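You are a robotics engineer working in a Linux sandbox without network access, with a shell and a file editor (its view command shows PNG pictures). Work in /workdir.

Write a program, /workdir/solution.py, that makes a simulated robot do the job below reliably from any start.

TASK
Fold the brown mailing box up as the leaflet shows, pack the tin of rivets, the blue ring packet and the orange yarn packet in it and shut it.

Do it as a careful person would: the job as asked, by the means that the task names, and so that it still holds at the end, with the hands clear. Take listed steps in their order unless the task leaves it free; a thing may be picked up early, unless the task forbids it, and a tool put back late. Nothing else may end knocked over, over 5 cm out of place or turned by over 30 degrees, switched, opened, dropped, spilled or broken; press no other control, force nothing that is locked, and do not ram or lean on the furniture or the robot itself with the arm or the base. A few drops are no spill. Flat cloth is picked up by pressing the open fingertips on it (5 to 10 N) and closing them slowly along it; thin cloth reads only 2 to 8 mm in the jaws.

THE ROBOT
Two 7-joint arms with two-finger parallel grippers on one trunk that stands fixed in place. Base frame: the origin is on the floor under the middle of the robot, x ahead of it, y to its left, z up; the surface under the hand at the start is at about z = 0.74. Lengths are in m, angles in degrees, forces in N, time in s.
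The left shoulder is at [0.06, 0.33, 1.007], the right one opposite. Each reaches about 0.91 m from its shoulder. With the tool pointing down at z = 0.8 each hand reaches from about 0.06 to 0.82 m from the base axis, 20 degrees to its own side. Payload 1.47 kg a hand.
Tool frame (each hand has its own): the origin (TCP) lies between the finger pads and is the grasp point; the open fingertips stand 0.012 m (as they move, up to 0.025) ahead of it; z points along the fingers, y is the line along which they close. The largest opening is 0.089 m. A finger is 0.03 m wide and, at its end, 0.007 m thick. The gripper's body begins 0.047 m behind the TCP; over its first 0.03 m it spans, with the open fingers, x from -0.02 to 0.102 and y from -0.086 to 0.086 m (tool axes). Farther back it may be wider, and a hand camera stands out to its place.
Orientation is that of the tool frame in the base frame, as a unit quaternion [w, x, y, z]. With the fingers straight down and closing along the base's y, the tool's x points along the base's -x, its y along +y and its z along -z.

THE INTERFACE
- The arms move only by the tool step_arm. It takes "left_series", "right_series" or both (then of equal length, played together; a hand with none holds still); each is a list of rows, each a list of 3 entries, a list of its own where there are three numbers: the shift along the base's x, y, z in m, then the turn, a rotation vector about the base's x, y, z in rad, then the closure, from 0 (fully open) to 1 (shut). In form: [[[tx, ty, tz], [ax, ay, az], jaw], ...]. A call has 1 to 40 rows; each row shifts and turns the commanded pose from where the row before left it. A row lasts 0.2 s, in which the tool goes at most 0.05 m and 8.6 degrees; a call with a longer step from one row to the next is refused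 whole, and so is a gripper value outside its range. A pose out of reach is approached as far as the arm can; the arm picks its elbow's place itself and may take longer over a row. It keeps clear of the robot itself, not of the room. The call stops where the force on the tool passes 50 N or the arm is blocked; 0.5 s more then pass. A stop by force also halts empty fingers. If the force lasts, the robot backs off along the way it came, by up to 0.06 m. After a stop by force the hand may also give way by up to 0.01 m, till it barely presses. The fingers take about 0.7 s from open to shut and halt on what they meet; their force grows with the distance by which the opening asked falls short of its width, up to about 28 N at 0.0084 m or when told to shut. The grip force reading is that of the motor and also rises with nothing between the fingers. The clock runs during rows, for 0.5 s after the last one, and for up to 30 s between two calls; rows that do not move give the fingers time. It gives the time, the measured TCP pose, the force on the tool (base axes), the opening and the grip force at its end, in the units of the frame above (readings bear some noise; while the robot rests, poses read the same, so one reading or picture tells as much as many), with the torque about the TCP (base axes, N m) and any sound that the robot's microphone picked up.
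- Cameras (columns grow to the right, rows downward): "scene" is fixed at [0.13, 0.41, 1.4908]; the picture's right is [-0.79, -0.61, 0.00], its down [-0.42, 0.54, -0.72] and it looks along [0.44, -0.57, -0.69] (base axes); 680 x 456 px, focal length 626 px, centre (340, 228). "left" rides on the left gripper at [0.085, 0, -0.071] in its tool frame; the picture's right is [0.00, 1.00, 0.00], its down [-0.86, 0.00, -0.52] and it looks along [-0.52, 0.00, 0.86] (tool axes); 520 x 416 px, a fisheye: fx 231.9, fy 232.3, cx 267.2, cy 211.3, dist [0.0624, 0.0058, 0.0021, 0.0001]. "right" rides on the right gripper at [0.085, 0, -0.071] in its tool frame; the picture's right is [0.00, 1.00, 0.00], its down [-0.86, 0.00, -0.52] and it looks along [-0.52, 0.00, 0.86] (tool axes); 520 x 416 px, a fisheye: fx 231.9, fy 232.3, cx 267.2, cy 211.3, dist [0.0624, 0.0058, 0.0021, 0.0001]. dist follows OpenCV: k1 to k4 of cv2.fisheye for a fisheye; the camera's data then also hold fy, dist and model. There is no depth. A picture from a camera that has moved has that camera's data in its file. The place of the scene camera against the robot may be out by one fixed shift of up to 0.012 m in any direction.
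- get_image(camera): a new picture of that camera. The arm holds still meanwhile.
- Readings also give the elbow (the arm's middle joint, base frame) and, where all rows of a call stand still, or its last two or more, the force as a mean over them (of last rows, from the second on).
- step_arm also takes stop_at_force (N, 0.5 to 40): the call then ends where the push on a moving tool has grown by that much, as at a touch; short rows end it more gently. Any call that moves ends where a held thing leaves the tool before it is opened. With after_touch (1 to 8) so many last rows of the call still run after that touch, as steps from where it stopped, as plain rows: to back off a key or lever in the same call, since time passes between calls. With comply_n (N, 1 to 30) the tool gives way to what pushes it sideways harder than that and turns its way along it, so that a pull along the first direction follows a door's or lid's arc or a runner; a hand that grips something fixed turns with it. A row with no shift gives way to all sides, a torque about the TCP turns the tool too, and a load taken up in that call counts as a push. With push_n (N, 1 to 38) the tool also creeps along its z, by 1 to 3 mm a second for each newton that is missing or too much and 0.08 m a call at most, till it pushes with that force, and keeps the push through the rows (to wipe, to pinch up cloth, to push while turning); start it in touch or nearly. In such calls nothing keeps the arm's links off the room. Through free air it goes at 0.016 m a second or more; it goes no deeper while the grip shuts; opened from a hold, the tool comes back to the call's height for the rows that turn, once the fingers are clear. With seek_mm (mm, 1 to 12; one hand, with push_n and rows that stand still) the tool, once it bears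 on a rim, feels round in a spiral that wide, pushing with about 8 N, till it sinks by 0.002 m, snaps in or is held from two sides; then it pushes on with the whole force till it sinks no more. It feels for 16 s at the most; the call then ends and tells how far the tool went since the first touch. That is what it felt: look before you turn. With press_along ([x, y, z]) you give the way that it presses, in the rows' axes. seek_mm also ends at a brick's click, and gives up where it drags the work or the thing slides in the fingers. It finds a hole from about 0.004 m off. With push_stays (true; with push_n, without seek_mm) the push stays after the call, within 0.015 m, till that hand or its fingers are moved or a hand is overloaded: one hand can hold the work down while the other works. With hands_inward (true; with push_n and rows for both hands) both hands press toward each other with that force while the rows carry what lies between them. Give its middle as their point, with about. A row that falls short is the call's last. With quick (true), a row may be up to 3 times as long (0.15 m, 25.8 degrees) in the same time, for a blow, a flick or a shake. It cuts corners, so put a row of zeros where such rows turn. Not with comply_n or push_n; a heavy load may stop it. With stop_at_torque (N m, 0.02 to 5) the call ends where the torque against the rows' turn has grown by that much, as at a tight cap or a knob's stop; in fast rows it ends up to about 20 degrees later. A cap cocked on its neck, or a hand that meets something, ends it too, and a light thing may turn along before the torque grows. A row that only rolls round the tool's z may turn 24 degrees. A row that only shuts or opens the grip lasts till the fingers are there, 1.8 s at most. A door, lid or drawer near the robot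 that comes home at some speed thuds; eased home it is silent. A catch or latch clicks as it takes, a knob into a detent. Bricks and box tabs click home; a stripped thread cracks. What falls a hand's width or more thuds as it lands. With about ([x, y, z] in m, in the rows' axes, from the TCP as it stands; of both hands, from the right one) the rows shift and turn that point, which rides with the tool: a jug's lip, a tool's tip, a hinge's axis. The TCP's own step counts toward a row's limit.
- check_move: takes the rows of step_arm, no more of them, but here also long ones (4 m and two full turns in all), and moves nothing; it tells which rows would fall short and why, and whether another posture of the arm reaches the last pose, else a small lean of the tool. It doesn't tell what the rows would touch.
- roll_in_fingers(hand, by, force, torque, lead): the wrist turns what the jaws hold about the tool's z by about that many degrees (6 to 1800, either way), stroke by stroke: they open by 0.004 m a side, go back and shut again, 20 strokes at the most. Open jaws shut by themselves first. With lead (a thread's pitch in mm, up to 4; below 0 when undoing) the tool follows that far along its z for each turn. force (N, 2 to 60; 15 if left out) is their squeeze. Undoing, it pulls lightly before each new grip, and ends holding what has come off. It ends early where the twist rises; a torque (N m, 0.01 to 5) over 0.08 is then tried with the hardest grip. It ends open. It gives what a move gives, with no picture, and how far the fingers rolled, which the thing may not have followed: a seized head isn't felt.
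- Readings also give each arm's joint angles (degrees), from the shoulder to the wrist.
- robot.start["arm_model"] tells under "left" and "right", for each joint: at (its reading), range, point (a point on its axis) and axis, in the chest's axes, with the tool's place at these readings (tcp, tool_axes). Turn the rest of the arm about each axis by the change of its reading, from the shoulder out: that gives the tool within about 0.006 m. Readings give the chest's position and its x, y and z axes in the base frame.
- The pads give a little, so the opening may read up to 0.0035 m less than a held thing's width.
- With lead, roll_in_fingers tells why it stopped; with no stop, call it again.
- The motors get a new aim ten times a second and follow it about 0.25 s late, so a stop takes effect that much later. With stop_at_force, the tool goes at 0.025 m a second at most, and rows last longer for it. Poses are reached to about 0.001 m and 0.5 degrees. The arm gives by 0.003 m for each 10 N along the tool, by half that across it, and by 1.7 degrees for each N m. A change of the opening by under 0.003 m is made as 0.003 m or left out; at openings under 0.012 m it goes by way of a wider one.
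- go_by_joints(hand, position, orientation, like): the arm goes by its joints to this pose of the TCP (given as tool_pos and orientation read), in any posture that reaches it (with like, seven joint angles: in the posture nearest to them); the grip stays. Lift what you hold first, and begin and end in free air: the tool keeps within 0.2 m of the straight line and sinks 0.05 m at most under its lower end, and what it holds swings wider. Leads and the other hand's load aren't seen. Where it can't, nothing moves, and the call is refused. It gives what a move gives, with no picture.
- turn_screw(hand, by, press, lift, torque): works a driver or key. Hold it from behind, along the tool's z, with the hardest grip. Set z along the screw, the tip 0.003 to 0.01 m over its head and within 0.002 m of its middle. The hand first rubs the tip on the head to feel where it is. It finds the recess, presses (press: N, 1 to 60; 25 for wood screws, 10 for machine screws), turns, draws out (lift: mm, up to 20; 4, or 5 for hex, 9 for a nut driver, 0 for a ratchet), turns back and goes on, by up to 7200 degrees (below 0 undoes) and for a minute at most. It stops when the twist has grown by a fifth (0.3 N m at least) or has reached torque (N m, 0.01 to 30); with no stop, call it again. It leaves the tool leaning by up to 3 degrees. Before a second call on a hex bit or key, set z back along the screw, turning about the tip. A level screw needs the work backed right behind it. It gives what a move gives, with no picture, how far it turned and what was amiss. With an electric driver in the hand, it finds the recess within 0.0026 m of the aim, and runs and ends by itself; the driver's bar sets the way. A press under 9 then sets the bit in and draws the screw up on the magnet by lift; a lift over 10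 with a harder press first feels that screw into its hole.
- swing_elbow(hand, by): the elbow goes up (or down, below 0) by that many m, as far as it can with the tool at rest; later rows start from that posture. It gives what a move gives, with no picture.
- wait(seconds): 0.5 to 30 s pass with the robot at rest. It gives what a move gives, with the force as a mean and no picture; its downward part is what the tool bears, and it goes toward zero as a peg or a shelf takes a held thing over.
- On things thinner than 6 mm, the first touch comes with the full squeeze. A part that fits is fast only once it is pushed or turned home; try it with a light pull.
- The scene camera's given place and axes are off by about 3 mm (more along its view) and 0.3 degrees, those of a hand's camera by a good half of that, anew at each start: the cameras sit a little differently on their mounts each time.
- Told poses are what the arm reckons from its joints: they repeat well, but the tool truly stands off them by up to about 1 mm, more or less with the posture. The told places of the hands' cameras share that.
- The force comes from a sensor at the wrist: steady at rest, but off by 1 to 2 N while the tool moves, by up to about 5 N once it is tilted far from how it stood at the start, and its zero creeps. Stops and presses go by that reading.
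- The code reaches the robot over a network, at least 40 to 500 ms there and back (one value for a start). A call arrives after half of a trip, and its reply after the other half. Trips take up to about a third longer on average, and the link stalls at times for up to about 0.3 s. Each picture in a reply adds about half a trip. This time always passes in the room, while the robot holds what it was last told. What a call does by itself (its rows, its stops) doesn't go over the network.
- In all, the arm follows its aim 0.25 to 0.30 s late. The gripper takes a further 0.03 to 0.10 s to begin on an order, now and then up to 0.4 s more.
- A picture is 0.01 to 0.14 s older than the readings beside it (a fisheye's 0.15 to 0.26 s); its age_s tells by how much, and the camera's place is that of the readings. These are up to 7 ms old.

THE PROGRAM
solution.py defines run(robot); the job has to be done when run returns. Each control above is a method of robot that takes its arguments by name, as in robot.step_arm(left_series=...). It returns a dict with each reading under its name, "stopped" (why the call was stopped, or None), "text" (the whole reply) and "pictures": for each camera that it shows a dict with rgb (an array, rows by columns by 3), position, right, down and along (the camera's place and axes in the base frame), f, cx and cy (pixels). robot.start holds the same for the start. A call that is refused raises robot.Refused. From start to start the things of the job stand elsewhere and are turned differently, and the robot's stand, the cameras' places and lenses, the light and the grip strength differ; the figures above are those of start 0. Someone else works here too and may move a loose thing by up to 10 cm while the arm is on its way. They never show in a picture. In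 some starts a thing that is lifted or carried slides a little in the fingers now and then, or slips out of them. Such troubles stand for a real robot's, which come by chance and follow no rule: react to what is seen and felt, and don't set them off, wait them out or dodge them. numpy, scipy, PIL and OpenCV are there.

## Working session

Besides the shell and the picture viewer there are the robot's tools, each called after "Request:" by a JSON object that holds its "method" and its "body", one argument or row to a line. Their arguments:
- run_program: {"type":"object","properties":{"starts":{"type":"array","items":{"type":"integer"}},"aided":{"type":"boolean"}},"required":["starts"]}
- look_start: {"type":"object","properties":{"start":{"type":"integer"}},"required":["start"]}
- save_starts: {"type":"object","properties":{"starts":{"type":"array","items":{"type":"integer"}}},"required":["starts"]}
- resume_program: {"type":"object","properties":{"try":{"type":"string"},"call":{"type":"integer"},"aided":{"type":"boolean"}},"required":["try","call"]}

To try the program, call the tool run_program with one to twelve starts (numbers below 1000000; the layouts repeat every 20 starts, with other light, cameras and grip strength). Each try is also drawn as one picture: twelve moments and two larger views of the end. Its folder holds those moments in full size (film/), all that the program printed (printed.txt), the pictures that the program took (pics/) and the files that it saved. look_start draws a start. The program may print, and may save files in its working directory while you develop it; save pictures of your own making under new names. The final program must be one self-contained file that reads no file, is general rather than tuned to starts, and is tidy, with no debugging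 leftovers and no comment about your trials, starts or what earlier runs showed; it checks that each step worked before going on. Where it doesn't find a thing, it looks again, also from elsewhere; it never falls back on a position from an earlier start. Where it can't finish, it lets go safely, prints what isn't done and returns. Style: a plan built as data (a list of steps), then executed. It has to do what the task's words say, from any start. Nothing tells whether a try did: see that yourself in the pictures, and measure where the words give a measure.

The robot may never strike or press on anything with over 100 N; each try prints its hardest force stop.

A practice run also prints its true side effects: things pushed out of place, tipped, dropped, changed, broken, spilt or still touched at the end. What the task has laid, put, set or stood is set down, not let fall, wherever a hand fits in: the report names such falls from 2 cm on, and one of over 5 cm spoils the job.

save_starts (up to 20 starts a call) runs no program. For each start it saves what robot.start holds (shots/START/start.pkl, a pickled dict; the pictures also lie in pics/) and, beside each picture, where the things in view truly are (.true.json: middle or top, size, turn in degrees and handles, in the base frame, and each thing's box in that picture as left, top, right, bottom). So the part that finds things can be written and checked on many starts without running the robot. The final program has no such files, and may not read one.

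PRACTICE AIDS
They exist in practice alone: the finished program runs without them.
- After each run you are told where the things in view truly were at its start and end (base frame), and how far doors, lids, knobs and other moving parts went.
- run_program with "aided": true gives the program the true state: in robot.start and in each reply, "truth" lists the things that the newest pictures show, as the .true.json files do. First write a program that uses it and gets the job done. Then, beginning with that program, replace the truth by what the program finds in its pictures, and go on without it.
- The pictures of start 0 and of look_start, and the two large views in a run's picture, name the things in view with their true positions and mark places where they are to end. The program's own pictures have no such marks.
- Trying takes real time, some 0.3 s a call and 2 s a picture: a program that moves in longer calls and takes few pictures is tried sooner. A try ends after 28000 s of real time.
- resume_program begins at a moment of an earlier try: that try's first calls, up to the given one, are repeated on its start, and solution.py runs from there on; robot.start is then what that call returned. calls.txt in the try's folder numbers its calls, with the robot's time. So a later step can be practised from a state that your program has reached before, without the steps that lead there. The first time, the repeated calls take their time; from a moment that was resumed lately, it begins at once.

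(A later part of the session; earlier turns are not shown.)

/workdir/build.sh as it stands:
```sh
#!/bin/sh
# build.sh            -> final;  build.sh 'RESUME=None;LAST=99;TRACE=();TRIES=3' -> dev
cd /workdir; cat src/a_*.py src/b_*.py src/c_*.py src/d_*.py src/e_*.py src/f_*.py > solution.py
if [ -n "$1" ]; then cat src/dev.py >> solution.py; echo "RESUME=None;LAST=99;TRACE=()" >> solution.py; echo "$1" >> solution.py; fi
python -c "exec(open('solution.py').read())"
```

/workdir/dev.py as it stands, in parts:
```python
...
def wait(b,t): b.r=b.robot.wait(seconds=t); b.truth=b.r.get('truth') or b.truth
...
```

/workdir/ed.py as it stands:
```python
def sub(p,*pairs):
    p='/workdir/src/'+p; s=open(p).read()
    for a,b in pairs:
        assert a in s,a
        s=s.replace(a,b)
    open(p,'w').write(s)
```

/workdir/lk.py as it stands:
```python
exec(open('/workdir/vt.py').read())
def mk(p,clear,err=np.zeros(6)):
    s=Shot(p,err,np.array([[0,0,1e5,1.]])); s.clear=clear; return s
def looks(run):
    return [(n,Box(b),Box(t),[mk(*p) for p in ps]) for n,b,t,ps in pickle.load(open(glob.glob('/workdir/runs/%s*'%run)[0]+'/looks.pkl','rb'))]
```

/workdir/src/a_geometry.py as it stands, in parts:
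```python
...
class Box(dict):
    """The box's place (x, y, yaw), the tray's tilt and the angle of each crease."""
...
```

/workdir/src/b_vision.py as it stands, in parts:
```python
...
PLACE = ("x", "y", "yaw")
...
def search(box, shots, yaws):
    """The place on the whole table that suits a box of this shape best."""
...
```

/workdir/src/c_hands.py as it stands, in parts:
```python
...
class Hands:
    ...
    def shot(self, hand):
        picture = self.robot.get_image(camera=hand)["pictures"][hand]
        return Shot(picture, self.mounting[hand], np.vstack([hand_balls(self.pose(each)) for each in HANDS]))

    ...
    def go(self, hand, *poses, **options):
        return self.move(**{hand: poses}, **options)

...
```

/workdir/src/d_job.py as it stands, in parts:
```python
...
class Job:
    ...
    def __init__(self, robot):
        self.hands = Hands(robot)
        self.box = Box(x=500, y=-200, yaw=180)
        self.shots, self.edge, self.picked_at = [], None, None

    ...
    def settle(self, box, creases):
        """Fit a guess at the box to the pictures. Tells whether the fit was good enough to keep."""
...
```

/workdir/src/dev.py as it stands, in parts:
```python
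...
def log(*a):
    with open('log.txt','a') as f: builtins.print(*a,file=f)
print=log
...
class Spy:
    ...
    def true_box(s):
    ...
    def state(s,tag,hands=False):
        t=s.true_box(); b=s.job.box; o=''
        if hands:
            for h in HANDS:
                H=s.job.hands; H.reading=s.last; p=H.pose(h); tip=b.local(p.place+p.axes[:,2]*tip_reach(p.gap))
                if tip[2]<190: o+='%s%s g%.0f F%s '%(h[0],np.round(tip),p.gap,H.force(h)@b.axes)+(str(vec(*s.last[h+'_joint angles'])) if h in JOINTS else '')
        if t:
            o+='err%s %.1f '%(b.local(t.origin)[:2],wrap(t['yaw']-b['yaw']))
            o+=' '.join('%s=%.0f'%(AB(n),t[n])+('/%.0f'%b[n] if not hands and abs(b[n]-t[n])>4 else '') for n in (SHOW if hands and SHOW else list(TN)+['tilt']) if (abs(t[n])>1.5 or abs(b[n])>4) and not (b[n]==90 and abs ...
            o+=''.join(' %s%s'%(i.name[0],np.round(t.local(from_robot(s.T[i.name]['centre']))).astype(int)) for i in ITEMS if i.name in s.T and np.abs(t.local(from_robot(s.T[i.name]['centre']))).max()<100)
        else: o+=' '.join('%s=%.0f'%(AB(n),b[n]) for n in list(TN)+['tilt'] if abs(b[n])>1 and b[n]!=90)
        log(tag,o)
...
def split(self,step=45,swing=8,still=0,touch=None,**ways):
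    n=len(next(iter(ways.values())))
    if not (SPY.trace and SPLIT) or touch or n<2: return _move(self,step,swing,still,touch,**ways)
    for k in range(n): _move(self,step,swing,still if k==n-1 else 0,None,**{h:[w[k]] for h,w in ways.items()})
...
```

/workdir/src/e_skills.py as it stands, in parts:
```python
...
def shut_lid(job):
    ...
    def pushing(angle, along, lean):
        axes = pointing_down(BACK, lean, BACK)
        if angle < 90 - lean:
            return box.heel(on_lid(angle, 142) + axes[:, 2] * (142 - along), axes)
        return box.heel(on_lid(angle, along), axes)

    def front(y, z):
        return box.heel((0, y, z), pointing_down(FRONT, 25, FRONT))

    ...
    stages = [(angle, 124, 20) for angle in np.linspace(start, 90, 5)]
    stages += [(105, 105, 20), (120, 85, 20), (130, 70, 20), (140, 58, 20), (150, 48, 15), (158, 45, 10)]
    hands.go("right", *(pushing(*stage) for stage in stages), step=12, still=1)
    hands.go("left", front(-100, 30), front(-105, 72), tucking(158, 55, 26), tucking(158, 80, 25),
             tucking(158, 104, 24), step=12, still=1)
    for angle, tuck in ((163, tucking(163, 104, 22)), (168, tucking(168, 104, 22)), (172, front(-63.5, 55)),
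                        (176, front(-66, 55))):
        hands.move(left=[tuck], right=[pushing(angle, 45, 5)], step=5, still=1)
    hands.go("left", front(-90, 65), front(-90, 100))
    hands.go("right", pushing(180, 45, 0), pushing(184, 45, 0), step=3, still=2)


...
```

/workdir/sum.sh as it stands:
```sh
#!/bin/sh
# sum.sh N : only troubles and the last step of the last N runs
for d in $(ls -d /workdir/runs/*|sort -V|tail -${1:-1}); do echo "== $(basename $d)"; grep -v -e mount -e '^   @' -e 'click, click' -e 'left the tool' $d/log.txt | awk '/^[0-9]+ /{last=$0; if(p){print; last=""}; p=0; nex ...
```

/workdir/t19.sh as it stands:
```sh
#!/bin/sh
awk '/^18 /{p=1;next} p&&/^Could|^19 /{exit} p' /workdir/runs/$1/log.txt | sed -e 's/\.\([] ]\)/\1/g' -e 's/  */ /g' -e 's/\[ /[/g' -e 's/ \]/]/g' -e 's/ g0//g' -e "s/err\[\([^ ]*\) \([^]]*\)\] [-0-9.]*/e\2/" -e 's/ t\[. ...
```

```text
truly, at the end (base frame, m): brown mailing box middle [0.484, -0.093, 0.741], turned -180.0 degrees; brown mailing box inside top [0.484, -0.094, 0.743], turned -180.0 degrees; brown mailing box wall top middle [0.483, -0.019, 0.787], turned to 88.8 degrees (shut 90.0, open 0.0); brown mailing box back wall middle [0.484, -0.17, 0.764], turned to 89.3 degrees (shut 90.0, open 0.0); brown mailing box lid middle [0.484, -0.098, 0.786], turned to 91.0 degrees (shut 90.0, open 0.0); brown mailing box front wall middle [0.483, -0.016, 0.764], turned to 89.3 degrees (shut 90.0, open 0.0); brown mailing box lid flap middle [0.483, -0.027, 0.768], turned to 89.0 degrees (shut 90.0, open 0.0); brown mailing box left back ear middle [0.535, -0.166, 0.764], turned to 89.5 degrees (shut 90.0, open 0.0); brown mailing box inner wall middle [0.483, -0.023, 0.764], turned to 90.3 degrees (shut 90.0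, open 0.0); brown mailing box left front ear middle [0.532, -0.019, 0.764], turned to 89.6 degrees (shut 90.0, open 0.0); small picking board middle [0.509, 0.102, 0.743], turned 99.0 degrees; brown mailing box right lid wing middle [0.413, -0.096, 0.769], turned to 95.7 degrees (shut 90.0, open 0.0); brown mailing box left lid wing middle [0.554, -0.095, 0.769], turned to 95.7 degrees (shut 90.0, open 0.0); brown mailing box right side middle [0.407, -0.093, 0.764], turned to 89.1 degrees (shut 90.0, open 0.0); brown mailing box left side middle [0.56, -0.092, 0.764], turned to 89.1 degrees (shut 90.0, open 0.0); box folding leaflet middle [0.815, -0.114, 0.873], turned -74.0 degrees
truly, parts that move: brown mailing box left side turns from 90 (shut) to 0 (open) degrees: -0 at the start, -0 to 125.2 on the way, 89.1 at the end; brown mailing box left back ear turns from 90 (shut) to 0 (open) degrees: 0 at the start, 0 to 152.8 on the way, 89.5 at the end; brown mailing box back wall turns from 90 (shut) to 0 (open) degrees: -0 at the start, -0.7 to 91.4 on the way, 89.3 at the end; brown mailing box front wall turns from 90 (shut) to 0 (open) degrees: -0 at the start, -0.2 to 90.5 on the way, 89.3 at the end; brown mailing box left front ear turns from 90 (shut) to 0 (open) degrees: -0 at the start, -0 to 137 on the way, 89.6 at the end; brown mailing box wall top turns from 90 (shut) to 0 (open) degrees: -0 at the start, -0 to 91.2 on the way, 88.8 at the end; brown mailing box right side turns from 90 (shut) to 0 (open) degrees: -0 at the start, -0 to 128.2 on the way, 89.1 at the end; brown mailing box right back ear turns from 90 (shut) to 0 (open) degrees: 0 at the start, 0 to 153.1 on the way, 89.5 at the end

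start 39: the program ran to its end; ended at 874 s after 412 calls; force stops 0; side effects: none; picture: runs/060_start39/film.png
truly, at the start (base frame, m): brown mailing box middle [0.511, -0.177, 0.741], turned -179.0 degrees; tin of rivets middle [0.555, 0.134, 0.754], turned -97.0 degrees; brown mailing box inside top [0.511, -0.179, 0.743], turned -179.0 degrees; blue ring packet middle [0.634, 0.124, 0.754], turned -97.0 degrees; orange yarn packet middle [0.712, 0.114, 0.754], turned -97.0 degrees; small picking board middle [0.634, 0.124, 0.743], turned -97.0 degrees; brown mailing box right back ear middle [0.413, -0.277, 0.741], turned to 0.0 degrees (shut 90.0, open 0.0); brown mailing box right side middle [0.412, -0.178, 0.741], turned to -0.0 degrees (shut 90.0, open 0.0); brown mailing box back wall middle [0.512, -0.277, 0.741], turned to -0.0 degrees (shut 90.0, open 0.0); brown mailing box right lid wing middle [0.424, -0.374, 0.741], turned to 0.0 degrees (shut 90.0, open 0.0); brown mailing box inner wall middle [0.51, -0.027, 0.741], turned to 0.0 degrees (shut 90.0, open 0.0); brown mailing box lid middle [0.513, -0.371, 0.741], turned to 0.0 degrees (shut 90.0, open 0.0); brown mailing box right front ear middle [0.411, -0.077, 0.741], turned to -0.0 degrees (shut 90.0, open 0.0); brown mailing box front wall middle [0.51, -0.078, 0.741], turned to -0.0 degrees (shut 90.0, open 0.0); brown mailing box left back ear middle [0.611, -0.275, 0.741], turned to 0.0 degrees (shut 90.0, open 0.0); brown mailing box left side middle [0.61, -0.177, 0.741], turned to -0.0 degrees (shut 90.0, open 0.0)
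truly, at the end (base frame, m): brown mailing box middle [0.478, -0.091, 0.741], turned 180.0 degrees; brown mailing box inside top [0.478, -0.093, 0.743], turned 180.0 degrees; brown mailing box wall top middle [0.479, -0.018, 0.787], turned to 90.5 degrees (shut 90.0, open 0.0); brown mailing box back wall middle [0.478, -0.168, 0.764], turned to 89.0 degrees (shut 90.0, open 0.0); brown mailing box lid middle [0.478, -0.097, 0.786], turned to 91.8 degrees (shut 90.0, open 0.0); brown mailing box front wall middle [0.479, -0.014, 0.764], turned to 89.3 degrees (shut 90.0, open 0.0); brown mailing box lid flap middle [0.479, -0.025, 0.767], turned to 88.2 degrees (shut 90.0, open 0.0); brown mailing box inner wall middle [0.479, -0.022, 0.764], turned to 88.6 degrees (shut 90.0, open 0.0); brown mailing box left back ear middle [0.529, -0.165, 0.764], turned to 89.5 degrees (shut 90.0, open 0.0); brown mailing box left front ear middle [0.527, -0.018, 0.764], turned to 89.6 degrees (shut 90.0, open 0.0); brown mailing box left lid wing middle [0.549, -0.095, 0.769], turned to 94.7 degrees (shut 90.0, open 0.0); brown mailing box right side middle [0.402, -0.091, 0.764], turned to 89.2 degrees (shut 90.0, open 0.0); brown mailing box left side middle [0.555, -0.092, 0.764], turned to 89.2 degrees (shut 90.0, open 0.0); small picking board middle [0.634, 0.124, 0.743], turned -97.0 degrees
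truly, parts that move: brown mailing box right back ear turns from 90 (shut) to 0 (open) degrees: 0 at the start, 0 to 153.1 on the way, 89.7 at the end; brown mailing box right side turns from 90 (shut) to 0 (open) degrees: -0 at the start, -0 to 126.6 on the way, 89.2 at the end; brown mailing box back wall turns from 90 (shut) to 0 (open) degrees: -0 at the start, -0.8 to 91.4 on the way, 89 at the end; brown mailing box right lid wing turns from 90 (shut) to 0 (open) degrees: 0 at the start, 0 to 160.5 on the way, 95.5 at the end; brown mailing box inner wall turns from 90 (shut) to 0 (open) degrees: 0 at the start, 0 to 118.7 on the way, 88.6 at the end; brown mailing box lid turns from 90 (shut) to 0 (open) degrees: 0 at the start, -0.1 to 91.8 on the way, 91.8 at the end; brown mailing box right front ear turns from 90 (shut) to 0 (open) degrees: -0 at the start, -0 to 138.3 on the way, 89.6 at the end; brown mailing box front wall turns from 90 (shut) to 0 (open) degrees: -0 at the start, -0.2 to 90.5 on the way, 89.3 at the end
```

```bash
cd /workdir; cp -r src src_060; ./sum.sh 12 230 | sed -e 's/ nbe=.*flap=[0-9]*//' 
```

```text
== 060_start20
19 shut the lid @402 t928 [534 -92 179] ag[1.0] cl96 F2/7 | err[ 1.5 -0.2] -0.0 nbe=90/85 fbe=90 fw=89 bw=89 lid=91/100 nw=95 fw=94 t[-38 26 11] b[30 22 11] o[-10 -34 11]
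END @420
== 060_start24
 see blue 420 [568. 99.] y140 m0.12 err[ 0.9 -6.2] z14 y140 t0
 see oran 420 [619. 160.] y139 m0.19 err[ 0.2 -6.6] z14 y140 t0
8 ont within reach @177 t418 [531 -169 181] ag[0.97] cl86 F4/7 | err[1. 0.5] 0.4 ns=70 fs=69 nfe=78 ffe=78 nbe=90 fbe=89 fw=46 wt=3/19 iw=24/0
19 shut the lid @410 t904 [532 -125 180] ag[0.98] cl96 F3/6 | err[1. 0.3] 0.4 nbe=89 fbe=89 fw=89 bw=87 lid=91 nw=97 fw=94/108 t[-37 26 11] b[28 21 11] o[ -9 -33 11]
END @428
== 060_start25
19 shut the lid @411 t901 [425 -116 179] ag[0.99] cl96 F4/5 | err[0.6 0.3] 0.3 t[-36 25 11] b[30 23 11] o[ -8 -33 11]
END @429
== 060_start27
 see blue 420 [453. 166.] y37 m0.12 err[ 0.6 -6.1] z14 y36 t0
 see oran 420 [407. 230.] y35 m0.19 err[ 0.2 -7.4] z14 y36 t0
10 lid within reach @223 t500 [427 -87 179] ag[1.0] cl74 F6/11 | err[1.5 0.3] -0.1 nbe=86 fbe=88 fw=89
19 shut the lid @401 t859 [425 -86 179] ag[1.0] cl96 F2/5 | err[1.4 0.3] 0.2 nbe=89 fbe=89 fw=89 bw=87 lid=91 nw=95 fw=95 t[-34 24 11] b[30 22 11] o[-10 -33 11]
END @419
== 060_start29
 see blue 420 [442. 286.] y101 m0.17 err[ 2.4 -8.1] z14 y102 t0
17 blue ring packet @342 t823 [423 -135 181] ag[0.96] cl101 F1/1 | err[0.1 0.1] -0.4/60 t[-34 25 11] b[31 22 11]
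 see oran 420 [521. 301.] y101 m0.18 err[-0.8 -7. ] z14 y102 t0
18 ange yarn packet @360 t863 [423 -135 181] ag[0.96] cl146 F1/1 | err[ 0.1 -0.1] -0.4/60 t[-34 25 11] b[31 22 11] o[ -6 -32 11]
19 shut the lid @378 t906 [423 -135 181] ag[1.0] cl96 F2/7 | err[0.4 0.4] -0.2 nbe=90 fbe=90 fw=89 iw=88 bw=87 lid=92 nw=96 fw=94/99 t[-34 25 11] b[31 22 11] o[ -6 -32 11]
END @396
== 060_start30
19 shut the lid @391 t842 [425 -135 181] ag[1.0] cl96 F2/6 | err[ 0. -0.5] -0.1 nbe=90 fbe=90 fw=89 bw=89 lid=91 nw=97 fw=94/99 t[-36 25 11] b[29 22 11] o[ -9 -34 11]
END @409
== 060_start31
 see tin 420 none
 see blue 420 [594. 269.] y72 m0.18 err[-0.2 -8.6] z14 y72 t0
10 lid within reach @278 t580 [437 -91 180] ag[1.0] cl81 F7/9 | err[ 0.9 -1.4] -0.4 nbe=90/84 fbe=88 fw=89/84
 see tin 420 none
16 he tin of rivets @402 t829 [435 -91 180] ag[0.98] cl97 F2/1 | err[ 1.1 -0.9] -0.7/58 t[-36 24 11]
 see oran 140 none
 see oran 140 none
18 ange yarn packet @442 t893 [436 -91 180] ag[0.98] cl146 F1/1 | err[ 1.6 -0.3] -0.8/58 t[-37 24 11] b[28 22 11] o[ -9 -28 11]
19 shut the lid @460 t930 [436 -93 180] ag[0.99] cl96 F2/9 | err[1.8 0.1] -0.5 nbe=90/84 fbe=90 fw=89/84 bw=90 lid=91/105 nw=99 fw=95/103 t[-37 23 11] b[27 20 11] o[-10 -29 11]
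END @478
== 060_start32
 see tin 420 [505. 323.] y63 m0.27 err[ 2.4 -6.2] z14 y151 t0
10 lid within reach @211 t436 [432 -90 180] ag[1.0] cl77 F5/9 | err[-0.2 -1.1] 0.1 nbe=91/87 fbe=88 fw=89
19 shut the lid @389 t777 [432 -90 179] ag[1.0] cl96 F3/8 | err[-0.1 -0.6] 0.2 nbe=90 fbe=89 fw=89 bw=88 lid=92 nw=96 fw=93 t[-36 25 11] b[32 22 11] o[ -8 -33 11]
END @407
== 060_start33
19 shut the lid @411 t933 [482 -94 181] ag[0.98] cl96 F3/8 | err[ 0.9 -0.8] -0.7 nbe=89 fbe=89 fw=89 bw=87 lid=91 nw=97 fw=95/106 t[-38 25 11] b[29 21 11] o[ -8 -35 11]
END @429
== 060_start34
 see oran 420 none
18 ange yarn packet @372 t896 [421 -130 180] ag[0.99] cl146 F1/1 | err[ 1.4 -2. ] 0.1/59 t[-38 27 11] b[29 24 11] o[-10 -33 11]
19 shut the lid @394 t939 [422 -132 180] ag[1.0] cl96 F3/7 | err[ 1.9 -1.6] 0.2 t[-38 27 11] b[29 23 11] o[-11 -33 11]
END @412
== 060_start36
19 shut the lid @390 t808 [485 -93 180] ag[1.0] cl96 F3/6 | err[1.1 0.2] 0.2 nbe=90/85 fbe=90 fw=89 bw=89 lid=91 nw=96 fw=96 t[-34 25 11] b[31 21 11] o[ -8 -33 11]
END @408
== 060_start39
 see oran 420 none
10 lid within reach @212 t488 [480 -91 180] ag[1.0] cl82 F6/9 | err[ 0.6 -1.7] -0.0 nbe=90/86 fbe=89 fw=89/84
 see oran 420 none
18 ange yarn packet @372 t833 [479 -91 180] ag[0.99] cl146 F2/1 | err[ 1.2 -1.9] -0.6/56 t[-40 26 11] b[28 24 11] o[ -9 -34 11]
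19 shut the lid @394 t873 [480 -93 179] ag[1.0] cl96 F3/7 | err[ 1.6 -1.9] 0.4 nbe=90 fbe=90 fw=89/84 bw=89 lid=92 nw=96 fw=95/100 t[-40 28 11] b[28 24 11] o[-10 -34 11]
END @412
```

View /workdir/runs/060_start24/film.png

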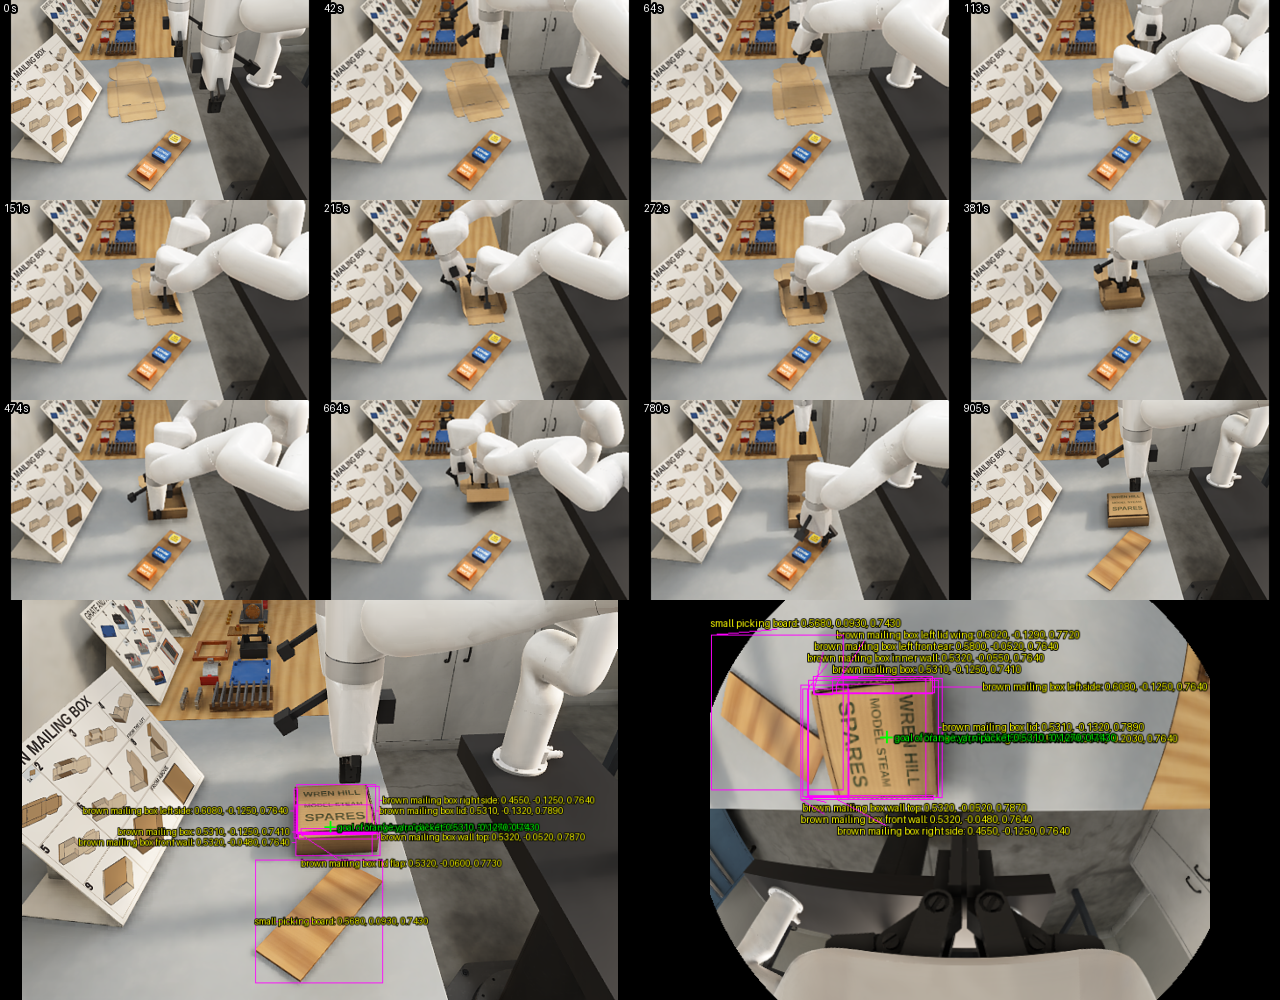

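```bash
cd /workdir && for r in 24 27 33 31 25; do echo == $r; ./t19.sh 060_start$r | tail -7 | cut -c1-170; grep '^   @' runs/060_start$r/log.txt | tail -2 | sed -e 's/  */ /g' | cut -c1-120; done
```

```text
== 24
 @418 l[-0 -74 70] F[-1.1 -2 0.2] r[1 51 64] F[0.4 1.6 1.6] e1 bw=90 lid=67 flap=102
 @419 l[-0 -76 61] F[-0.4 -1.7 -0.2] r[1 49 62] F[0.6 1.3 2.8] e1 bw=90 lid=71 flap=102
 @420 l[-0 -77 49] F[-0.6 -1.8 0.1] r[1 48 58] F[1.1 1.5 3] e1 bw=90 lid=75 flap=103
 @421 l[-0 -77 48] F[-0.3 -2.5 0.1] r[1 47 57] F[2.1 2.2 5.5] e1 bw=90 lid=77 flap=104
 @422 l[0 -79 49] F[0 -1.9 -0.1] r[-0 48 53] F[0.1 2.1 4.9] e1 bw=90 lid=82 flap=95
 @423 l[0 -103 94] F[0.1 0.3 0.2] r[1 47 51] F[-0.5 0.4 0.7] e1 bw=90 lid=85 flap=93
 @424 l[0 -103 94] F[-0.1 0.1 0.2] r[1 47 48] F[1 0.5 4.2] e1 bw=89 lid=91 flap=89
 @425 err[0.8 1. ] 0.1 fw=89 bw=87 t[-37 26 11] b[28 21 11] o[ -9 -33 11]
 @426 err[0.8 1. ] 0.1 fw=89 bw=87 t[-37 26 11] b[28 21 11] o[ -9 -33 11]
== 27
 @409 l[1 -73 71] F[-0.2 -1.3 0] r[-1 51 64] F[-0.7 0.6 1.8] e-0 bw=90 lid=65 flap=104
 @410 l[1 -76 60] F[-0.1 -1.5 -0.2] r[-1 50 62] F[-0.5 0.3 3.2] e-0 bw=90 lid=70 flap=103
 @411 l[1 -77 49] F[-0.2 -1.2 0.2] r[-1 48 58] F[0.2 0.5 4.8] e-0 bw=90 lid=74 flap=104
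 @412 l[1 -77 49] F[0.1 -1.8 -1.1] r[-1 48 56] F[-0.7 0.8 5.5] e-0 bw=90 lid=76 flap=104
 @413 l[0 -80 49] F[-0.1 -1.2 -0.8] r[-1 47 53] F[-1 0.3 5.3] e-0 bw=90 lid=82 flap=95
 @414 l[2 -104 94] F[0.2 0.3 -0.2] r[-0 47 51] F[-1.4 -0.6 2.6] e-0 bw=90 lid=85 flap=93
 @415 l[2 -104 94] F[0.3 0.1 -0.1] r[-0 47 48] F[0.3 -0.5 5.1] e-0 bw=89 lid=91 flap=89
 @416 err[ 1.6 -0. ] -0.1 fw=89 bw=87 t[-34 24 11] b[30 22 11] o[-10 -33 11]
 @417 err[ 1.6 -0. ] -0.1 fw=89 bw=87 t[-34 24 11] b[30 22 11] o[-10 -33 11]
== 33
 @419 l[0 -74 71] F[-1.3 -2.2 0.6] r[-1 51 64] F[0.7 2.2 1.5] e-0.1 bw=90 lid=66 flap=104
 @420 l[0 -76 60] F[-0.2 -1.6 0.2] r[-1 50 62] F[1 1.2 2.9] e-0.1 bw=90 lid=71 flap=103
 @421 l[0 -77 48] F[-0.3 -1.6 0.2] r[-1 49 58] F[-0.9 1.4 2.9] e-0.1 bw=90 lid=76 flap=104
 @422 l[0 -78 49] F[-0 -2.1 0.2] r[-1 48 56] F[0.2 2.2 5.8] e-0.1 bw=90 lid=77 flap=103
 @423 l[0 -80 49] F[-0.3 -1.6 -0.8] r[-1 48 53] F[0.1 1.9 5.2] e-0.1 bw=90 lid=82 flap=95
 @424 l[-0 -104 94] F[0.1 -0.1 0.1] r[-1 47 51] F[0.1 1.2 2.8] e-0.1 bw=90 lid=86 flap=93
 @425 l[0 -104 94] F[-0.2 -0.1 -0.1] r[-0 48 48] F[1.8 1.5 6.1] e-0.1 bw=89 lid=92 flap=88
 @426 err[ 1. -0.1] -0.5 fw=89 bw=87 t[-38 25 11] b[29 21 11] o[ -8 -35 11]
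 @427 err[ 1. -0.1] -0.5 fw=89 bw=87 t[-38 25 11] b[29 21 11] o[ -8 -35 11]
== 31
 @468 l[-0 -73 71] F[-1.2 -2.4 0.2] r[-0 51 64] F[0.1 1.5 2.8] e1.7 bw=90 lid=67 flap=104
 @469 l[0 -75 60] F[-0.3 -1.8 0.2] r[-1 50 61] F[1 0.5 3.8] e1.7 bw=90 lid=71 flap=104
 @470 l[0 -76 48] F[-0.1 -1.9 -0.1] r[-0 49 58] F[-0.5 1.2 3.6] e1.7 bw=90 lid=76 flap=104
 @471 l[0 -77 49] F[-0.1 -2.4 0.1] r[-0 48 56] F[0.5 2.1 5.9] e1.7 bw=90 lid=78 flap=103
 @472 l[-0 -80 49] F[0.5 -2.5 0.1] r[-1 48 53] F[0.8 2.1 6.6] e1.7 bw=90 lid=81 flap=96
 @473 l[1 -103 94] F[0 -0.2 0.1] r[-0 48 51] F[-0.2 0.5 3.2] e1.7 bw=90 lid=85 flap=94
 @474 l[1 -103 94] F[0 -0.2 0.1] r[0 47 48] F[2.4 0.2 7.6] e1.7 bw=90 lid=91 flap=90
 @475 err[1.6 1.7] -0.6 fw=89 t[-37 23 11] b[27 20 11] o[-10 -29 11]
 @476 err[1.6 1.7] -0.6 fw=89 t[-37 23 11] b[27 20 11] o[-10 -29 11]
== 25
 @419 l[-0 -74 71] F[0 -2 0.1] r[0 50 63] F[-0.2 1.6 1.3] e1.7 bw=90 lid=67 flap=102
 @420 l[0 -76 60] F[-0.4 -2.3 0] r[0 49 61] F[0.3 2 3] e1.7 bw=89 lid=72 flap=101
 @421 l[0 -77 48] F[-0.1 -1.9 0.1] r[0 48 58] F[-0.3 1.3 3.2] e1.7 bw=89 lid=77 flap=102
 @422 l[0 -77 48] F[-0.1 -2.6 0.1] r[0 47 56] F[0.9 2.2 5.2] e1.7 bw=89 lid=79 flap=101
 @423 l[-0 -79 50] F[0.1 -1.1 -0.1] r[0 46 52] F[0.2 1.7 3.9] e1.7 bw=89 lid=84 flap=94
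 @424 l[1 -103 94] F[-0.1 -0.3 0.2] r[0 46 51] F[-0.4 0.7 2.2] e1.7 bw=89 lid=85 flap=93
 @425 l[1 -103 94] F[0 -0.2 0.1] r[-0 46 47] F[1.3 1.3 5.3] e1.7 bw=88 lid=92 flap=93
 @426 err[0.6 1.7] 0.1 fw=89 lid=93 flap=87 t[-36 25 11] b[30 23 11] o[ -8 -33 11]
 @427 err[0.6 1.7] 0.1 fw=89 lid=93 flap=87 t[-36 25 11] b[30 23 11] o[ -8 -33 11]
```

```bash
cd /workdir && python - <<'E'
from ed import sub
sub('e_skills.py',('''    hands.go("left", front(-90, 65), front(-90, 100))
    hands.go("right", pushing(180, 45, 0), pushing(184, 45, 0), step=3, still=2)
''','''    hands.go("left", front(-90, 65), front(-100, 100), front(-190, 110))
    hands.go("right", pushing(180, 45, 0), pushing(184, 45, 0), step=3, still=2)
    hands.go("right", pushing(168, 60, 0), pushing(174, 125, 0), step=15)
    hands.go("right", pushing(181, 125, 0), step=3)
    hands.wait(4)
'''))
E
cat >> src/dev.py <<'E'
_co=carry_out
def carry_out(job,step):
    ok=_co(job,step)
    if CREEP and step.name=='shut the lid':
        for _ in range(2):
            job.hands.wait(30); job.hands.shot('left'); job.hands.shot('right'); t=SPY.true_box(); log('   creep',[round(t[n],1) for n in('back wall','lid','flap')])
    return ok
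CREEP=False
E
sed -i "s/o+=' '.join('%s=%.0f'%(AB(n),t\[n\])+('\/%.0f'%b\[n\] if not hands/o+=' '.join(('%s=%.1f' if hands else '%s=%.0f')%(AB(n),t[n])+('\/%.0f'%b[n] if not hands/; s/and not (b\[n\]==90 and abs(t\[n\]-90)<2.5))/and (hands or not (b[n]==90 and abs(t[n]-90)<2.5)))/" src/dev.py
./build.sh 'TRACE=(19,);SPLIT=False;CREEP=True;SHOW=["back wall","lid","flap"];RESUME=[("060_start24",19),("060_start27",19)]'
```

```text
(no output)
```

Request:
{"method": "resume_program", "body": {
  "try": "060_start27",
  "call": 401,
  "aided": true
}}

```text
start 27: the program ran to its end; ended at 933 s after 27 calls; force stops 0; side effects: none; picture: runs/061_start27/film.png
truly, at the start (base frame, m): brown mailing box middle [0.41, -0.202, 0.741], turned 147.0 degrees; tin of rivets middle [0.501, 0.096, 0.754], turned 36.0 degrees; brown mailing box inside top [0.41, -0.204, 0.743], turned 147.0 degrees; blue ring packet middle [0.454, 0.16, 0.754], turned 36.0 degrees; orange yarn packet middle [0.407, 0.223, 0.754], turned 36.0 degrees; small picking board middle [0.454, 0.16, 0.743], turned 36.0 degrees; brown mailing box left side middle [0.494, -0.256, 0.741], turned to -0.0 degrees (shut 90.0, open 0.0); brown mailing box front wall middle [0.464, -0.119, 0.741], turned to -0.0 degrees (shut 90.0, open 0.0); brown mailing box back wall middle [0.357, -0.286, 0.741], turned to -0.0 degrees (shut 90.0, open 0.0); brown mailing box right side middle [0.327, -0.149, 0.741], turned to 0.0 degrees (shut 90.0, open 0.0); brown mailing box wall top middle [0.478, -0.097, 0.741], turned to -0.0 degrees (shut 90.0, open 0.0); brown mailing box left back ear middle [0.441, -0.339, 0.741], turned to 0.0 degrees (shut 90.0, open 0.0); brown mailing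 box left front ear middle [0.549, -0.17, 0.741], turned to -0.0 degrees (shut 90.0, open 0.0); brown mailing box right back ear middle [0.274, -0.232, 0.741], turned to 0.0 degrees (shut 90.0, open 0.0); brown mailing box right front ear middle [0.382, -0.063, 0.741], turned to -0.0 degrees (shut 90.0, open 0.0); brown mailing box inner wall middle [0.492, -0.076, 0.741], turned to 0.0 degrees (shut 90.0, open 0.0)
truly, at the end (base frame, m): brown mailing box middle [0.425, -0.086, 0.741], turned 179.0 degrees; brown mailing box inside top [0.424, -0.088, 0.743], turned 179.0 degrees; brown mailing box wall top middle [0.426, -0.013, 0.787], turned to 89.4 degrees (shut 90.0, open 0.0); brown mailing box back wall middle [0.423, -0.164, 0.764], turned to 87.3 degrees (shut 90.0, open 0.0); brown mailing box front wall middle [0.426, -0.009, 0.764], turned to 89.3 degrees (shut 90.0, open 0.0); brown mailing box lid middle [0.424, -0.093, 0.786], turned to 93.4 degrees (shut 90.0, open 0.0); brown mailing box lid flap middle [0.425, -0.021, 0.767], turned to 86.2 degrees (shut 90.0, open 0.0); brown mailing box inner wall middle [0.425, -0.016, 0.764], turned to 89.7 degrees (shut 90.0, open 0.0); brown mailing box left back ear middle [0.475, -0.16, 0.764], turned to 89.4 degrees (shut 90.0, open 0.0); brown mailing box left front ear middle [0.474, -0.013, 0.764], turned to 89.6 degrees (shut 90.0, open 0.0); brown mailing box right lid wing middle [0.354, -0.089, 0.769], turned to 95.0 degrees (shut 90.0, open 0.0); brown mailing box left lid wing middle [0.495, -0.091, 0.769], turned to 94.8 degrees (shut 90.0, open 0.0); brown mailing box right side middle [0.348, -0.085, 0.764], turned to 89.2 degrees (shut 90.0, open 0.0); brown mailing box left side middle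 [0.501, -0.087, 0.764], turned to 89.2 degrees (shut 90.0, open 0.0); small picking board middle [0.453, 0.161, 0.743], turned 36.0 degrees; box folding leaflet middle [0.698, -0.215, 0.873], turned -84.0 degrees
truly, parts that move: brown mailing box left side turns from 90 (shut) to 0 (open) degrees: -0 at the start, -0 to 126.2 on the way, 89.2 at the end; brown mailing box front wall turns from 90 (shut) to 0 (open) degrees: -0 at the start, -0.2 to 90.5 on the way, 89.3 at the end; brown mailing box back wall turns from 90 (shut) to 0 (open) degrees: -0 at the start, -0.8 to 91.4 on the way, 87.3 at the end; brown mailing box right side turns from 90 (shut) to 0 (open) degrees: 0 at the start, 0 to 125.7 on the way, 89.2 at the end; brown mailing box wall top turns from 90 (shut) to 0 (open) degrees: -0 at the start, -0 to 91.5 on the way, 89.4 at the end; brown mailing box left back ear turns from 90 (shut) to 0 (open) degrees: 0 at the start, 0 to 153.1 on the way, 89.4 at the end; brown mailing box left front ear turns from 90 (shut) to 0 (open) degrees: -0 at the start, -0 to 136.9 on the way, 89.6 at the end; brown mailing box right back ear turns from 90 (shut) to 0 (open) degrees: 0 at the start, 0 to 154.1 on the way, 89.4 at the end
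```

```bash
cd /workdir; tail -14 runs/061_start27/log.txt | sed -e 's/  */ /g' -e 's/ t\[.*//' | cut -c1-200
```

```text
 @413 l[ 1. -80. 48.] g0 F[ 0.2 -2.4 -0.2] r[-1. 47. 53.] g0 F[1.1 1.5 6.2] err[ 1.6 -0. ] -0.5 bw=90.3 lid=81.4 flap=95.6
 @414 l[ 1. -203. 104.] g0 F[-0.2 -0.1 -0.1] r[-1. 47. 51.] g0 F[-0.5 -0.1 1.7] err[ 1.6 -0. ] -0.3 bw=89.7 lid=84.8 flap=93.6
 @415 l[ 1. -203. 104.] g0 F[-0. 0.1 -0.3] r[-1. 47. 48.] g0 F[0.3 0.5 5.3] err[ 1.6 -0. ] -0.3 bw=88.7 lid=91.6 flap=88.2
 @416 l[ 1. -203. 104.] g0 F[ 0.1 -0.1 -0.2] r[ -0. -33. 62.] g0 F[-0.2 -0.7 -0.5] err[ 0.6 -0. ] -0.3 bw=88.7 lid=91.2 flap=87.9
 @417 l[ 1. -203. 104.] g0 F[ 0.1 -0.2 -0.1] r[ -1. -33. 47.] g0 F[-0.3 -0.5 1.7] err[ 0.6 -0. ] -0.3 bw=88.7 lid=93.1 flap=86.4
 @418 l[ 1. -203. 104.] g0 F[ 0.1 -0.1 0. ] r[ -1. -33. 47.] g0 F[-0.7 -0.9 0.9] err[ 0.6 -0. ] -0.3 bw=88.7 lid=93.3 flap=86.2
 @419 err[ 0.6 -0. ] -0.3 bw=88.7 lid=93.4 flap=86.2
 @420 err[ 0.6 -0. ] -0.3 bw=87.3 lid=93.4 flap=86.2
 @423 err[0.7 0.7] -0.0 bw=87.3 lid=93.4 flap=86.2
 creep [87.3, 93.4, 86.2]
 @426 err[0.7 0.7] -0.0 bw=87.3 lid=93.4 flap=86.2
 creep [87.3, 93.4, 86.2]
19 shut the lid @401 t932 [426 -85 179] ag[1.0] cl96 F2/6 j4 118/120 j5 52/20 j6 21/33 j7 102/128 | err[0.7 0.7] -0.0 nbe=89 fbe=89 fw=89 bw=87 lid=93 nw=95 fw=95 flap=86
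END @428
```

```bash
cd /workdir && cat > t21.py <<'E'
exec(open('/workdir/lk.py').read())
exec(open('/workdir/src/c_hands.py').read()); exec(open('/workdir/src/d_job.py').read())
class J(Job):
    def __init__(s): pass
for r in sorted(glob.glob('/workdir/runs/060_*'))+sorted(glob.glob('/workdir/runs/058_*'))[:2]:
    n,b,t,shots=looks(r.split('/')[-1])[0]
    j=J(); j.shots=shots; j.box=Box()
    g=search(Box(),shots,range(0,360,5)); ok=j.settle(g,())
    print(r[-11:],ok,[round(g[k]) for k in PLACE],[round(j.box[k]-b[k],1) for k in PLACE],[round(t[k]) for k in PLACE])
E
python t21.py
```

```text
060_start20 True [570, -106, 160] [np.float64(-0.0), np.float64(-0.0), np.float64(-0.0)] [569, -113, 158]
060_start24 True [670, -258, 185] [np.float64(-0.0), np.float64(0.0), np.float64(0.0)] [665, -262, -173]
060_start25 True [414, -254, 150] [np.float64(0.0), np.float64(-0.0), np.float64(-0.0)] [414, -255, 148]
060_start27 True [414, -202, 145] [np.float64(0.0), np.float64(-0.0), np.float64(-0.0)] [410, -202, 147]
060_start29 True [406, -50, 175] [np.float64(0.0), np.float64(-0.0), np.float64(0.0)] [402, -54, 178]
060_start30 True [482, -214, 190] [np.float64(-0.0), np.float64(-0.0), np.float64(0.0)] [481, -214, -169]
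060_start31 True [530, -70, 145] [np.float64(-0.0), np.float64(-0.0), np.float64(-0.0)] [524, -74, 146]
060_start32 True [466, -74, 175] [np.float64(0.0), np.float64(-0.0), np.float64(0.0)] [461, -76, 178]
060_start33 True [582, -318, 175] [np.float64(0.0), np.float64(-0.0), np.float64(0.0)] [576, -316, 175]
060_start34 True [502, -154, 180] [np.float64(0.0), np.float64(-0.0), np.float64(-0.0)] [496, -154, -180]
060_start36 True [510, -242, 190] [np.float64(-0.0), np.float64(0.0), np.float64(0.0)] [503, -243, -169]
060_start39 True [514, -178, 180] [np.float64(-0.0), np.float64(-0.0), np.float64(0.0)] [511, -177, -179]
058_start21 True [470, -190, 210] [np.float64(-0.0), np.float64(0.0), np.float64(-0.0)] [467, -189, -151]
058_start22 True [470, -218, 165] [np.float64(0.0), np.float64(0.0), np.float64(-0.0)] [471, -219, 163]
```

```bash
cd /workdir && python - <<'E'
from ed import sub
sub('e_skills.py',('''    hands.go("right", pushing(181, 125, 0), step=3)
    hands.wait(4)
''','''    hands.go("right", pushing(181, 125, 0), step=3, still=4)
'''))
sub('d_job.py',('self.box = Box(x=500, y=-200, yaw=180)','self.box = Box()'))
E
./build.sh && wc solution.py && grep -c "DEV" solution.py; python -m pyflakes solution.py 2>/dev/null
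```

```text
 1190  6966 55615 solution.py
0
```

Request:
{"method": "run_program", "body": {
  "starts": [40,41,42,43,44,45,46,47,48,49,50,51]
}}

```text
start 40: the program ran to its end; ended at 820 s after 432 calls; force stops 0; side effects: none; picture: runs/062_start40/film.png
truly, at the start (base frame, m): brown mailing box middle [0.569, -0.113, 0.741], turned 158.0 degrees; tin of rivets middle [0.588, 0.152, 0.754], turned -38.0 degrees; brown mailing box inside top [0.568, -0.114, 0.743], turned 158.0 degrees; blue ring packet middle [0.638, 0.215, 0.754], turned -38.0 degrees; orange yarn packet middle [0.686, 0.276, 0.754], turned -38.0 degrees; brown mailing box right back ear middle [0.441, -0.167, 0.741], turned to 0.0 degrees (shut 90.0, open 0.0); brown mailing box right side middle [0.477, -0.076, 0.741], turned to 0.0 degrees (shut 90.0, open 0.0); brown mailing box back wall middle [0.532, -0.205, 0.741], turned to -0.0 degrees (shut 90.0, open 0.0); brown mailing box right lid wing middle [0.413, -0.262, 0.741], turned to 0.0 degrees (shut 90.0, open 0.0); brown mailing box lid middle [0.497, -0.292, 0.741], turned to 0.0 degrees (shut 90.0, open 0.0); brown mailing box right front ear middle [0.515, 0.019, 0.741], turned to -0.0 degrees (shut 90.0, open 0.0); brown mailing box front wall middle [0.606, -0.02, 0.741], turned to -0.0 degrees (shut 90.0, open 0.0); brown mailing box left back ear middle [0.624, -0.241, 0.741], turned to 0.0 degrees (shut 90.0, open 0.0); brown mailing box left side middle [0.661, -0.149, 0.741], turned to -0.0 degrees (shut 90.0, open 0.0); brown mailing box wall top middle [0.616, 0.004, 0.741], turned to -0.0 degrees (shut 90.0, open 0.0); brown mailing box left lid wing middle [0.579, -0.328, 0.741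], turned to 0.0 degrees (shut 90.0, open 0.0)
truly, at the end (base frame, m): brown mailing box middle [0.54, -0.094, 0.741], turned 178.0 degrees; brown mailing box inside top [0.54, -0.096, 0.743], turned 178.0 degrees; brown mailing box wall top middle [0.542, -0.02, 0.787], turned to 87.5 degrees (shut 90.0, open 0.0); brown mailing box back wall middle [0.537, -0.171, 0.764], turned to 88.2 degrees (shut 90.0, open 0.0); brown mailing box front wall middle [0.542, -0.017, 0.764], turned to 89.3 degrees (shut 90.0, open 0.0); brown mailing box lid middle [0.54, -0.1, 0.786], turned to 92.3 degrees (shut 90.0, open 0.0); brown mailing box lid flap middle [0.542, -0.028, 0.767], turned to 87.4 degrees (shut 90.0, open 0.0); brown mailing box inner wall middle [0.542, -0.024, 0.765], turned to 91.6 degrees (shut 90.0, open 0.0); brown mailing box left back ear middle [0.589, -0.169, 0.764], turned to 89.4 degrees (shut 90.0, open 0.0); brown mailing box left front ear middle [0.59, -0.022, 0.764], turned to 89.6 degrees (shut 90.0, open 0.0); brown mailing box right lid wing middle [0.47, -0.095, 0.769], turned to 96.6 degrees (shut 90.0, open 0.0); brown mailing box left lid wing middle [0.61, -0.1, 0.769], turned to 95.7 degrees (shut 90.0, open 0.0); brown mailing box right side middle [0.463, -0.091, 0.764], turned to 89.1 degrees (shut 90.0, open 0.0); brown mailing box left side middle [0.617, -0.096, 0.764], turned to 89.1 degrees (shut 90.0, open 0.0); small picking board middle [0.638, 0.215, 0.743], turned -38.0 degrees; box folding leaflet middle [0.868, -0.178, 0.873], turned -89.0 degrees
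truly, parts that move: brown mailing box right back ear turns from 90 (shut) to 0 (open) degrees: 0 at the start, 0 to 151.8 on the way, 89.5 at the end; brown mailing box right side turns from 90 (shut) to 0 (open) degrees: 0 at the start, 0 to 126.9 on the way, 89.1 at the end; brown mailing box back wall turns from 90 (shut) to 0 (open) degrees: -0 at the start, -0.8 to 90.9 on the way, 88.2 at the end; brown mailing box right lid wing turns from 90 (shut) to 0 (open) degrees: 0 at the start, 0 to 162.6 on the way, 96.6 at the end; brown mailing box lid turns from 90 (shut) to 0 (open) degrees: 0 at the start, -0.2 to 92.3 on the way, 92.3 at the end; brown mailing box right front ear turns from 90 (shut) to 0 (open) degrees: -0 at the start, -0 to 135.7 on the way, 89.6 at the end; brown mailing box front wall turns from 90 (shut) to 0 (open) degrees: -0 at the start, -0.2 to 90.5 on the way, 89.3 at the end; brown mailing box left back ear turns from 90 (shut) to 0 (open) degrees: 0 at the start, 0 to 151.9 on the way, 89.4 at the end
The box is folded, packed and shut.

start 41: the program ran to its end; ended at 913 s after 432 calls; force stops 0; side effects: none; picture: runs/062_start41/film.png
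truly, at the start (base frame, m): brown mailing box middle [0.467, -0.189, 0.741], turned -151.0 degrees; tin of rivets middle [0.511, 0.229, 0.754], turned 139.0 degrees; brown mailing box inside top [0.468, -0.191, 0.743], turned -151.0 degrees; blue ring packet middle [0.459, 0.168, 0.754], turned 139.0 degrees; orange yarn packet middle [0.408, 0.109, 0.754], turned 139.0 degrees; brown mailing box back wall middle [0.515, -0.276, 0.741], turned to -0.0 degrees (shut 90.0, open 0.0); brown mailing box left back ear middle [0.601, -0.227, 0.741], turned to 0.0 degrees (shut 90.0, open 0.0); brown mailing box left side middle [0.554, -0.141, 0.741], turned to 0.0 degrees (shut 90.0, open 0.0); brown mailing box right back ear middle [0.428, -0.323, 0.741], turned to 0.0 degrees (shut 90.0, open 0.0); brown mailing box lid middle [0.561, -0.358, 0.741], turned to 0.0 degrees (shut 90.0, open 0.0); small picking board middle [0.459, 0.168, 0.743], turned 139.0 degrees; brown mailing box right side middle [0.38, -0.237, 0.741], turned to 0.0 degrees (shut 90.0, open 0.0); brown mailing box left lid wing middle [0.64, -0.318, 0.741], turned to 0.0 degrees (shut 90.0, open 0.0); brown mailing box right lid wing middle [0.484, -0.404, 0.741], turned to 0.0 degrees (shut 90.0, open 0.0); brown mailing box front wall middle [0.419, -0.102, 0.741], turned to -0.0 degrees (shut 90.0, open 0.0); brown mailing box left front ear middle [0.504, -0.052, 0.741], turned to -0.0 degrees (shut 90.0, open 0.0)
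truly, at the end (base frame, m): brown mailing box middle [0.423, -0.088, 0.741], turned -180.0 degrees; brown mailing box inside top [0.423, -0.089, 0.743], turned -180.0 degrees; brown mailing box wall top middle [0.423, -0.014, 0.786], turned to 91.2 degrees (shut 90.0, open 0.0); brown mailing box back wall middle [0.423, -0.165, 0.764], turned to 87.3 degrees (shut 90.0, open 0.0); brown mailing box lid middle [0.423, -0.095, 0.785], turned to 93.7 degrees (shut 90.0, open 0.0); brown mailing box front wall middle [0.423, -0.011, 0.764], turned to 89.3 degrees (shut 90.0, open 0.0); brown mailing box lid flap middle [0.423, -0.022, 0.766], turned to 85.9 degrees (shut 90.0, open 0.0); brown mailing box inner wall middle [0.423, -0.018, 0.764], turned to 87.9 degrees (shut 90.0, open 0.0); brown mailing box left back ear middle [0.475, -0.161, 0.764], turned to 89.4 degrees (shut 90.0, open 0.0); brown mailing box left front ear middle [0.471, -0.014, 0.764], turned to 89.6 degrees (shut 90.0, open 0.0); brown mailing box left lid wing middle [0.493, -0.092, 0.768], turned to 94.9 degrees (shut 90.0, open 0.0); brown mailing box right side middle [0.346, -0.088, 0.764], turned to 89.3 degrees (shut 90.0, open 0.0); brown mailing box left side middle [0.5, -0.087, 0.764], turned to 89.3 degrees (shut 90.0, open 0.0); small picking board middle [0.459, 0.168, 0.743], turned 139.0 degrees; box folding leaflet middle [0.78, -0.104, 0.873], turned -76.0 degrees; red club t-shirt middle [0.511, 0.428, 0.77], its own corners (two of the hem, then the upper outer ends) [[0.477, 0.412, 0.747], [0.504, 0.41, 0.741], [0.569, 0.342, 0.741], [0.483, 0.528, 0.741]], the middle of its top edge [0.553, 0.454, 0.741], 21% lying open
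truly, parts that move: brown mailing box back wall turns from 90 (shut) to 0 (open) degrees: -0 at the start, -0.8 to 91.4 on the way, 87.3 at the end; brown mailing box left back ear turns from 90 (shut) to 0 (open) degrees: 0 at the start, 0 to 153 on the way, 89.4 at the end; brown mailing box left side turns from 90 (shut) to 0 (open) degrees: 0 at the start, 0 to 124.4 on the way, 89.3 at the end; brown mailing box right back ear turns from 90 (shut) to 0 (open) degrees: 0 at the start, 0 to 152.5 on the way, 89.4 at the end; brown mailing box lid turns from 90 (shut) to 0 (open) degrees: 0 at the start, -0.2 to 93.7 on the way, 93.7 at the end; brown mailing box right side turns from 90 (shut) to 0 (open) degrees: 0 at the start, 0 to 129.5 on the way, 89.3 at the end; brown mailing box left lid wing turns from 90 (shut) to 0 (open) degrees: 0 at the start, 0 to 159.9 on the way, 94.9 at the end; brown mailing box right lid wing turns from 90 (shut) to 0 (open) degrees: 0 at the start, 0 to 161.5 on the way, 95.9 at the end
The box is folded, packed and shut.

start 42: the program ran to its end; ended at 837 s after 422 calls; force stops 0; side effects: none; picture: runs/062_start42/film.png
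truly, at the start (base frame, m): brown mailing box middle [0.471, -0.219, 0.741], turned 163.0 degrees; tin of rivets middle [0.347, 0.158, 0.754], turned -112.0 degrees; brown mailing box inside top [0.47, -0.221, 0.743], turned 163.0 degrees; blue ring packet middle [0.421, 0.128, 0.754], turned -112.0 degrees; orange yarn packet middle [0.493, 0.099, 0.754], turned -112.0 degrees; small picking board middle [0.421, 0.128, 0.743], turned -112.0 degrees; brown mailing box right side middle [0.376, -0.191, 0.741], turned to 0.0 degrees (shut 90.0, open 0.0); brown mailing box right back ear middle [0.348, -0.286, 0.741], turned to 0.0 degrees (shut 90.0, open 0.0); brown mailing box back wall middle [0.443, -0.315, 0.741], turned to -0.0 degrees (shut 90.0, open 0.0); brown mailing box right front ear middle [0.405, -0.094, 0.741], turned to -0.0 degrees (shut 90.0, open 0.0); red club t-shirt middle [0.511, 0.378, 0.77], its own corners (two of the hem, then the upper outer ends) [[0.477, 0.362, 0.747], [0.504, 0.36, 0.741], [0.569, 0.292, 0.741], [0.483, 0.478, 0.741]], the middle of its top edge [0.554, 0.404, 0.741], 21% lying open; brown mailing box front wall middle [0.499, -0.124, 0.741], turned to -0.0 degrees (shut 90.0, open 0.0); brown mailing box wall top middle [0.506, -0.099, 0.741], turned to -0.0 degrees (shut 90.0, open 0.0); brown mailing box left side middle [0.566, -0.248, 0.741], turned to 0.0 degrees (shut 90.0, open 0.0); brown mailing box inner wall middle [0.514, -0.075, 0.741], turned to 0.0 degrees (shut 90.0, open 0.0); brown mailing box left back ear middle [0.538, -0.342, 0.741], turned to 0.0 degrees (shut 90.0, open 0.0)
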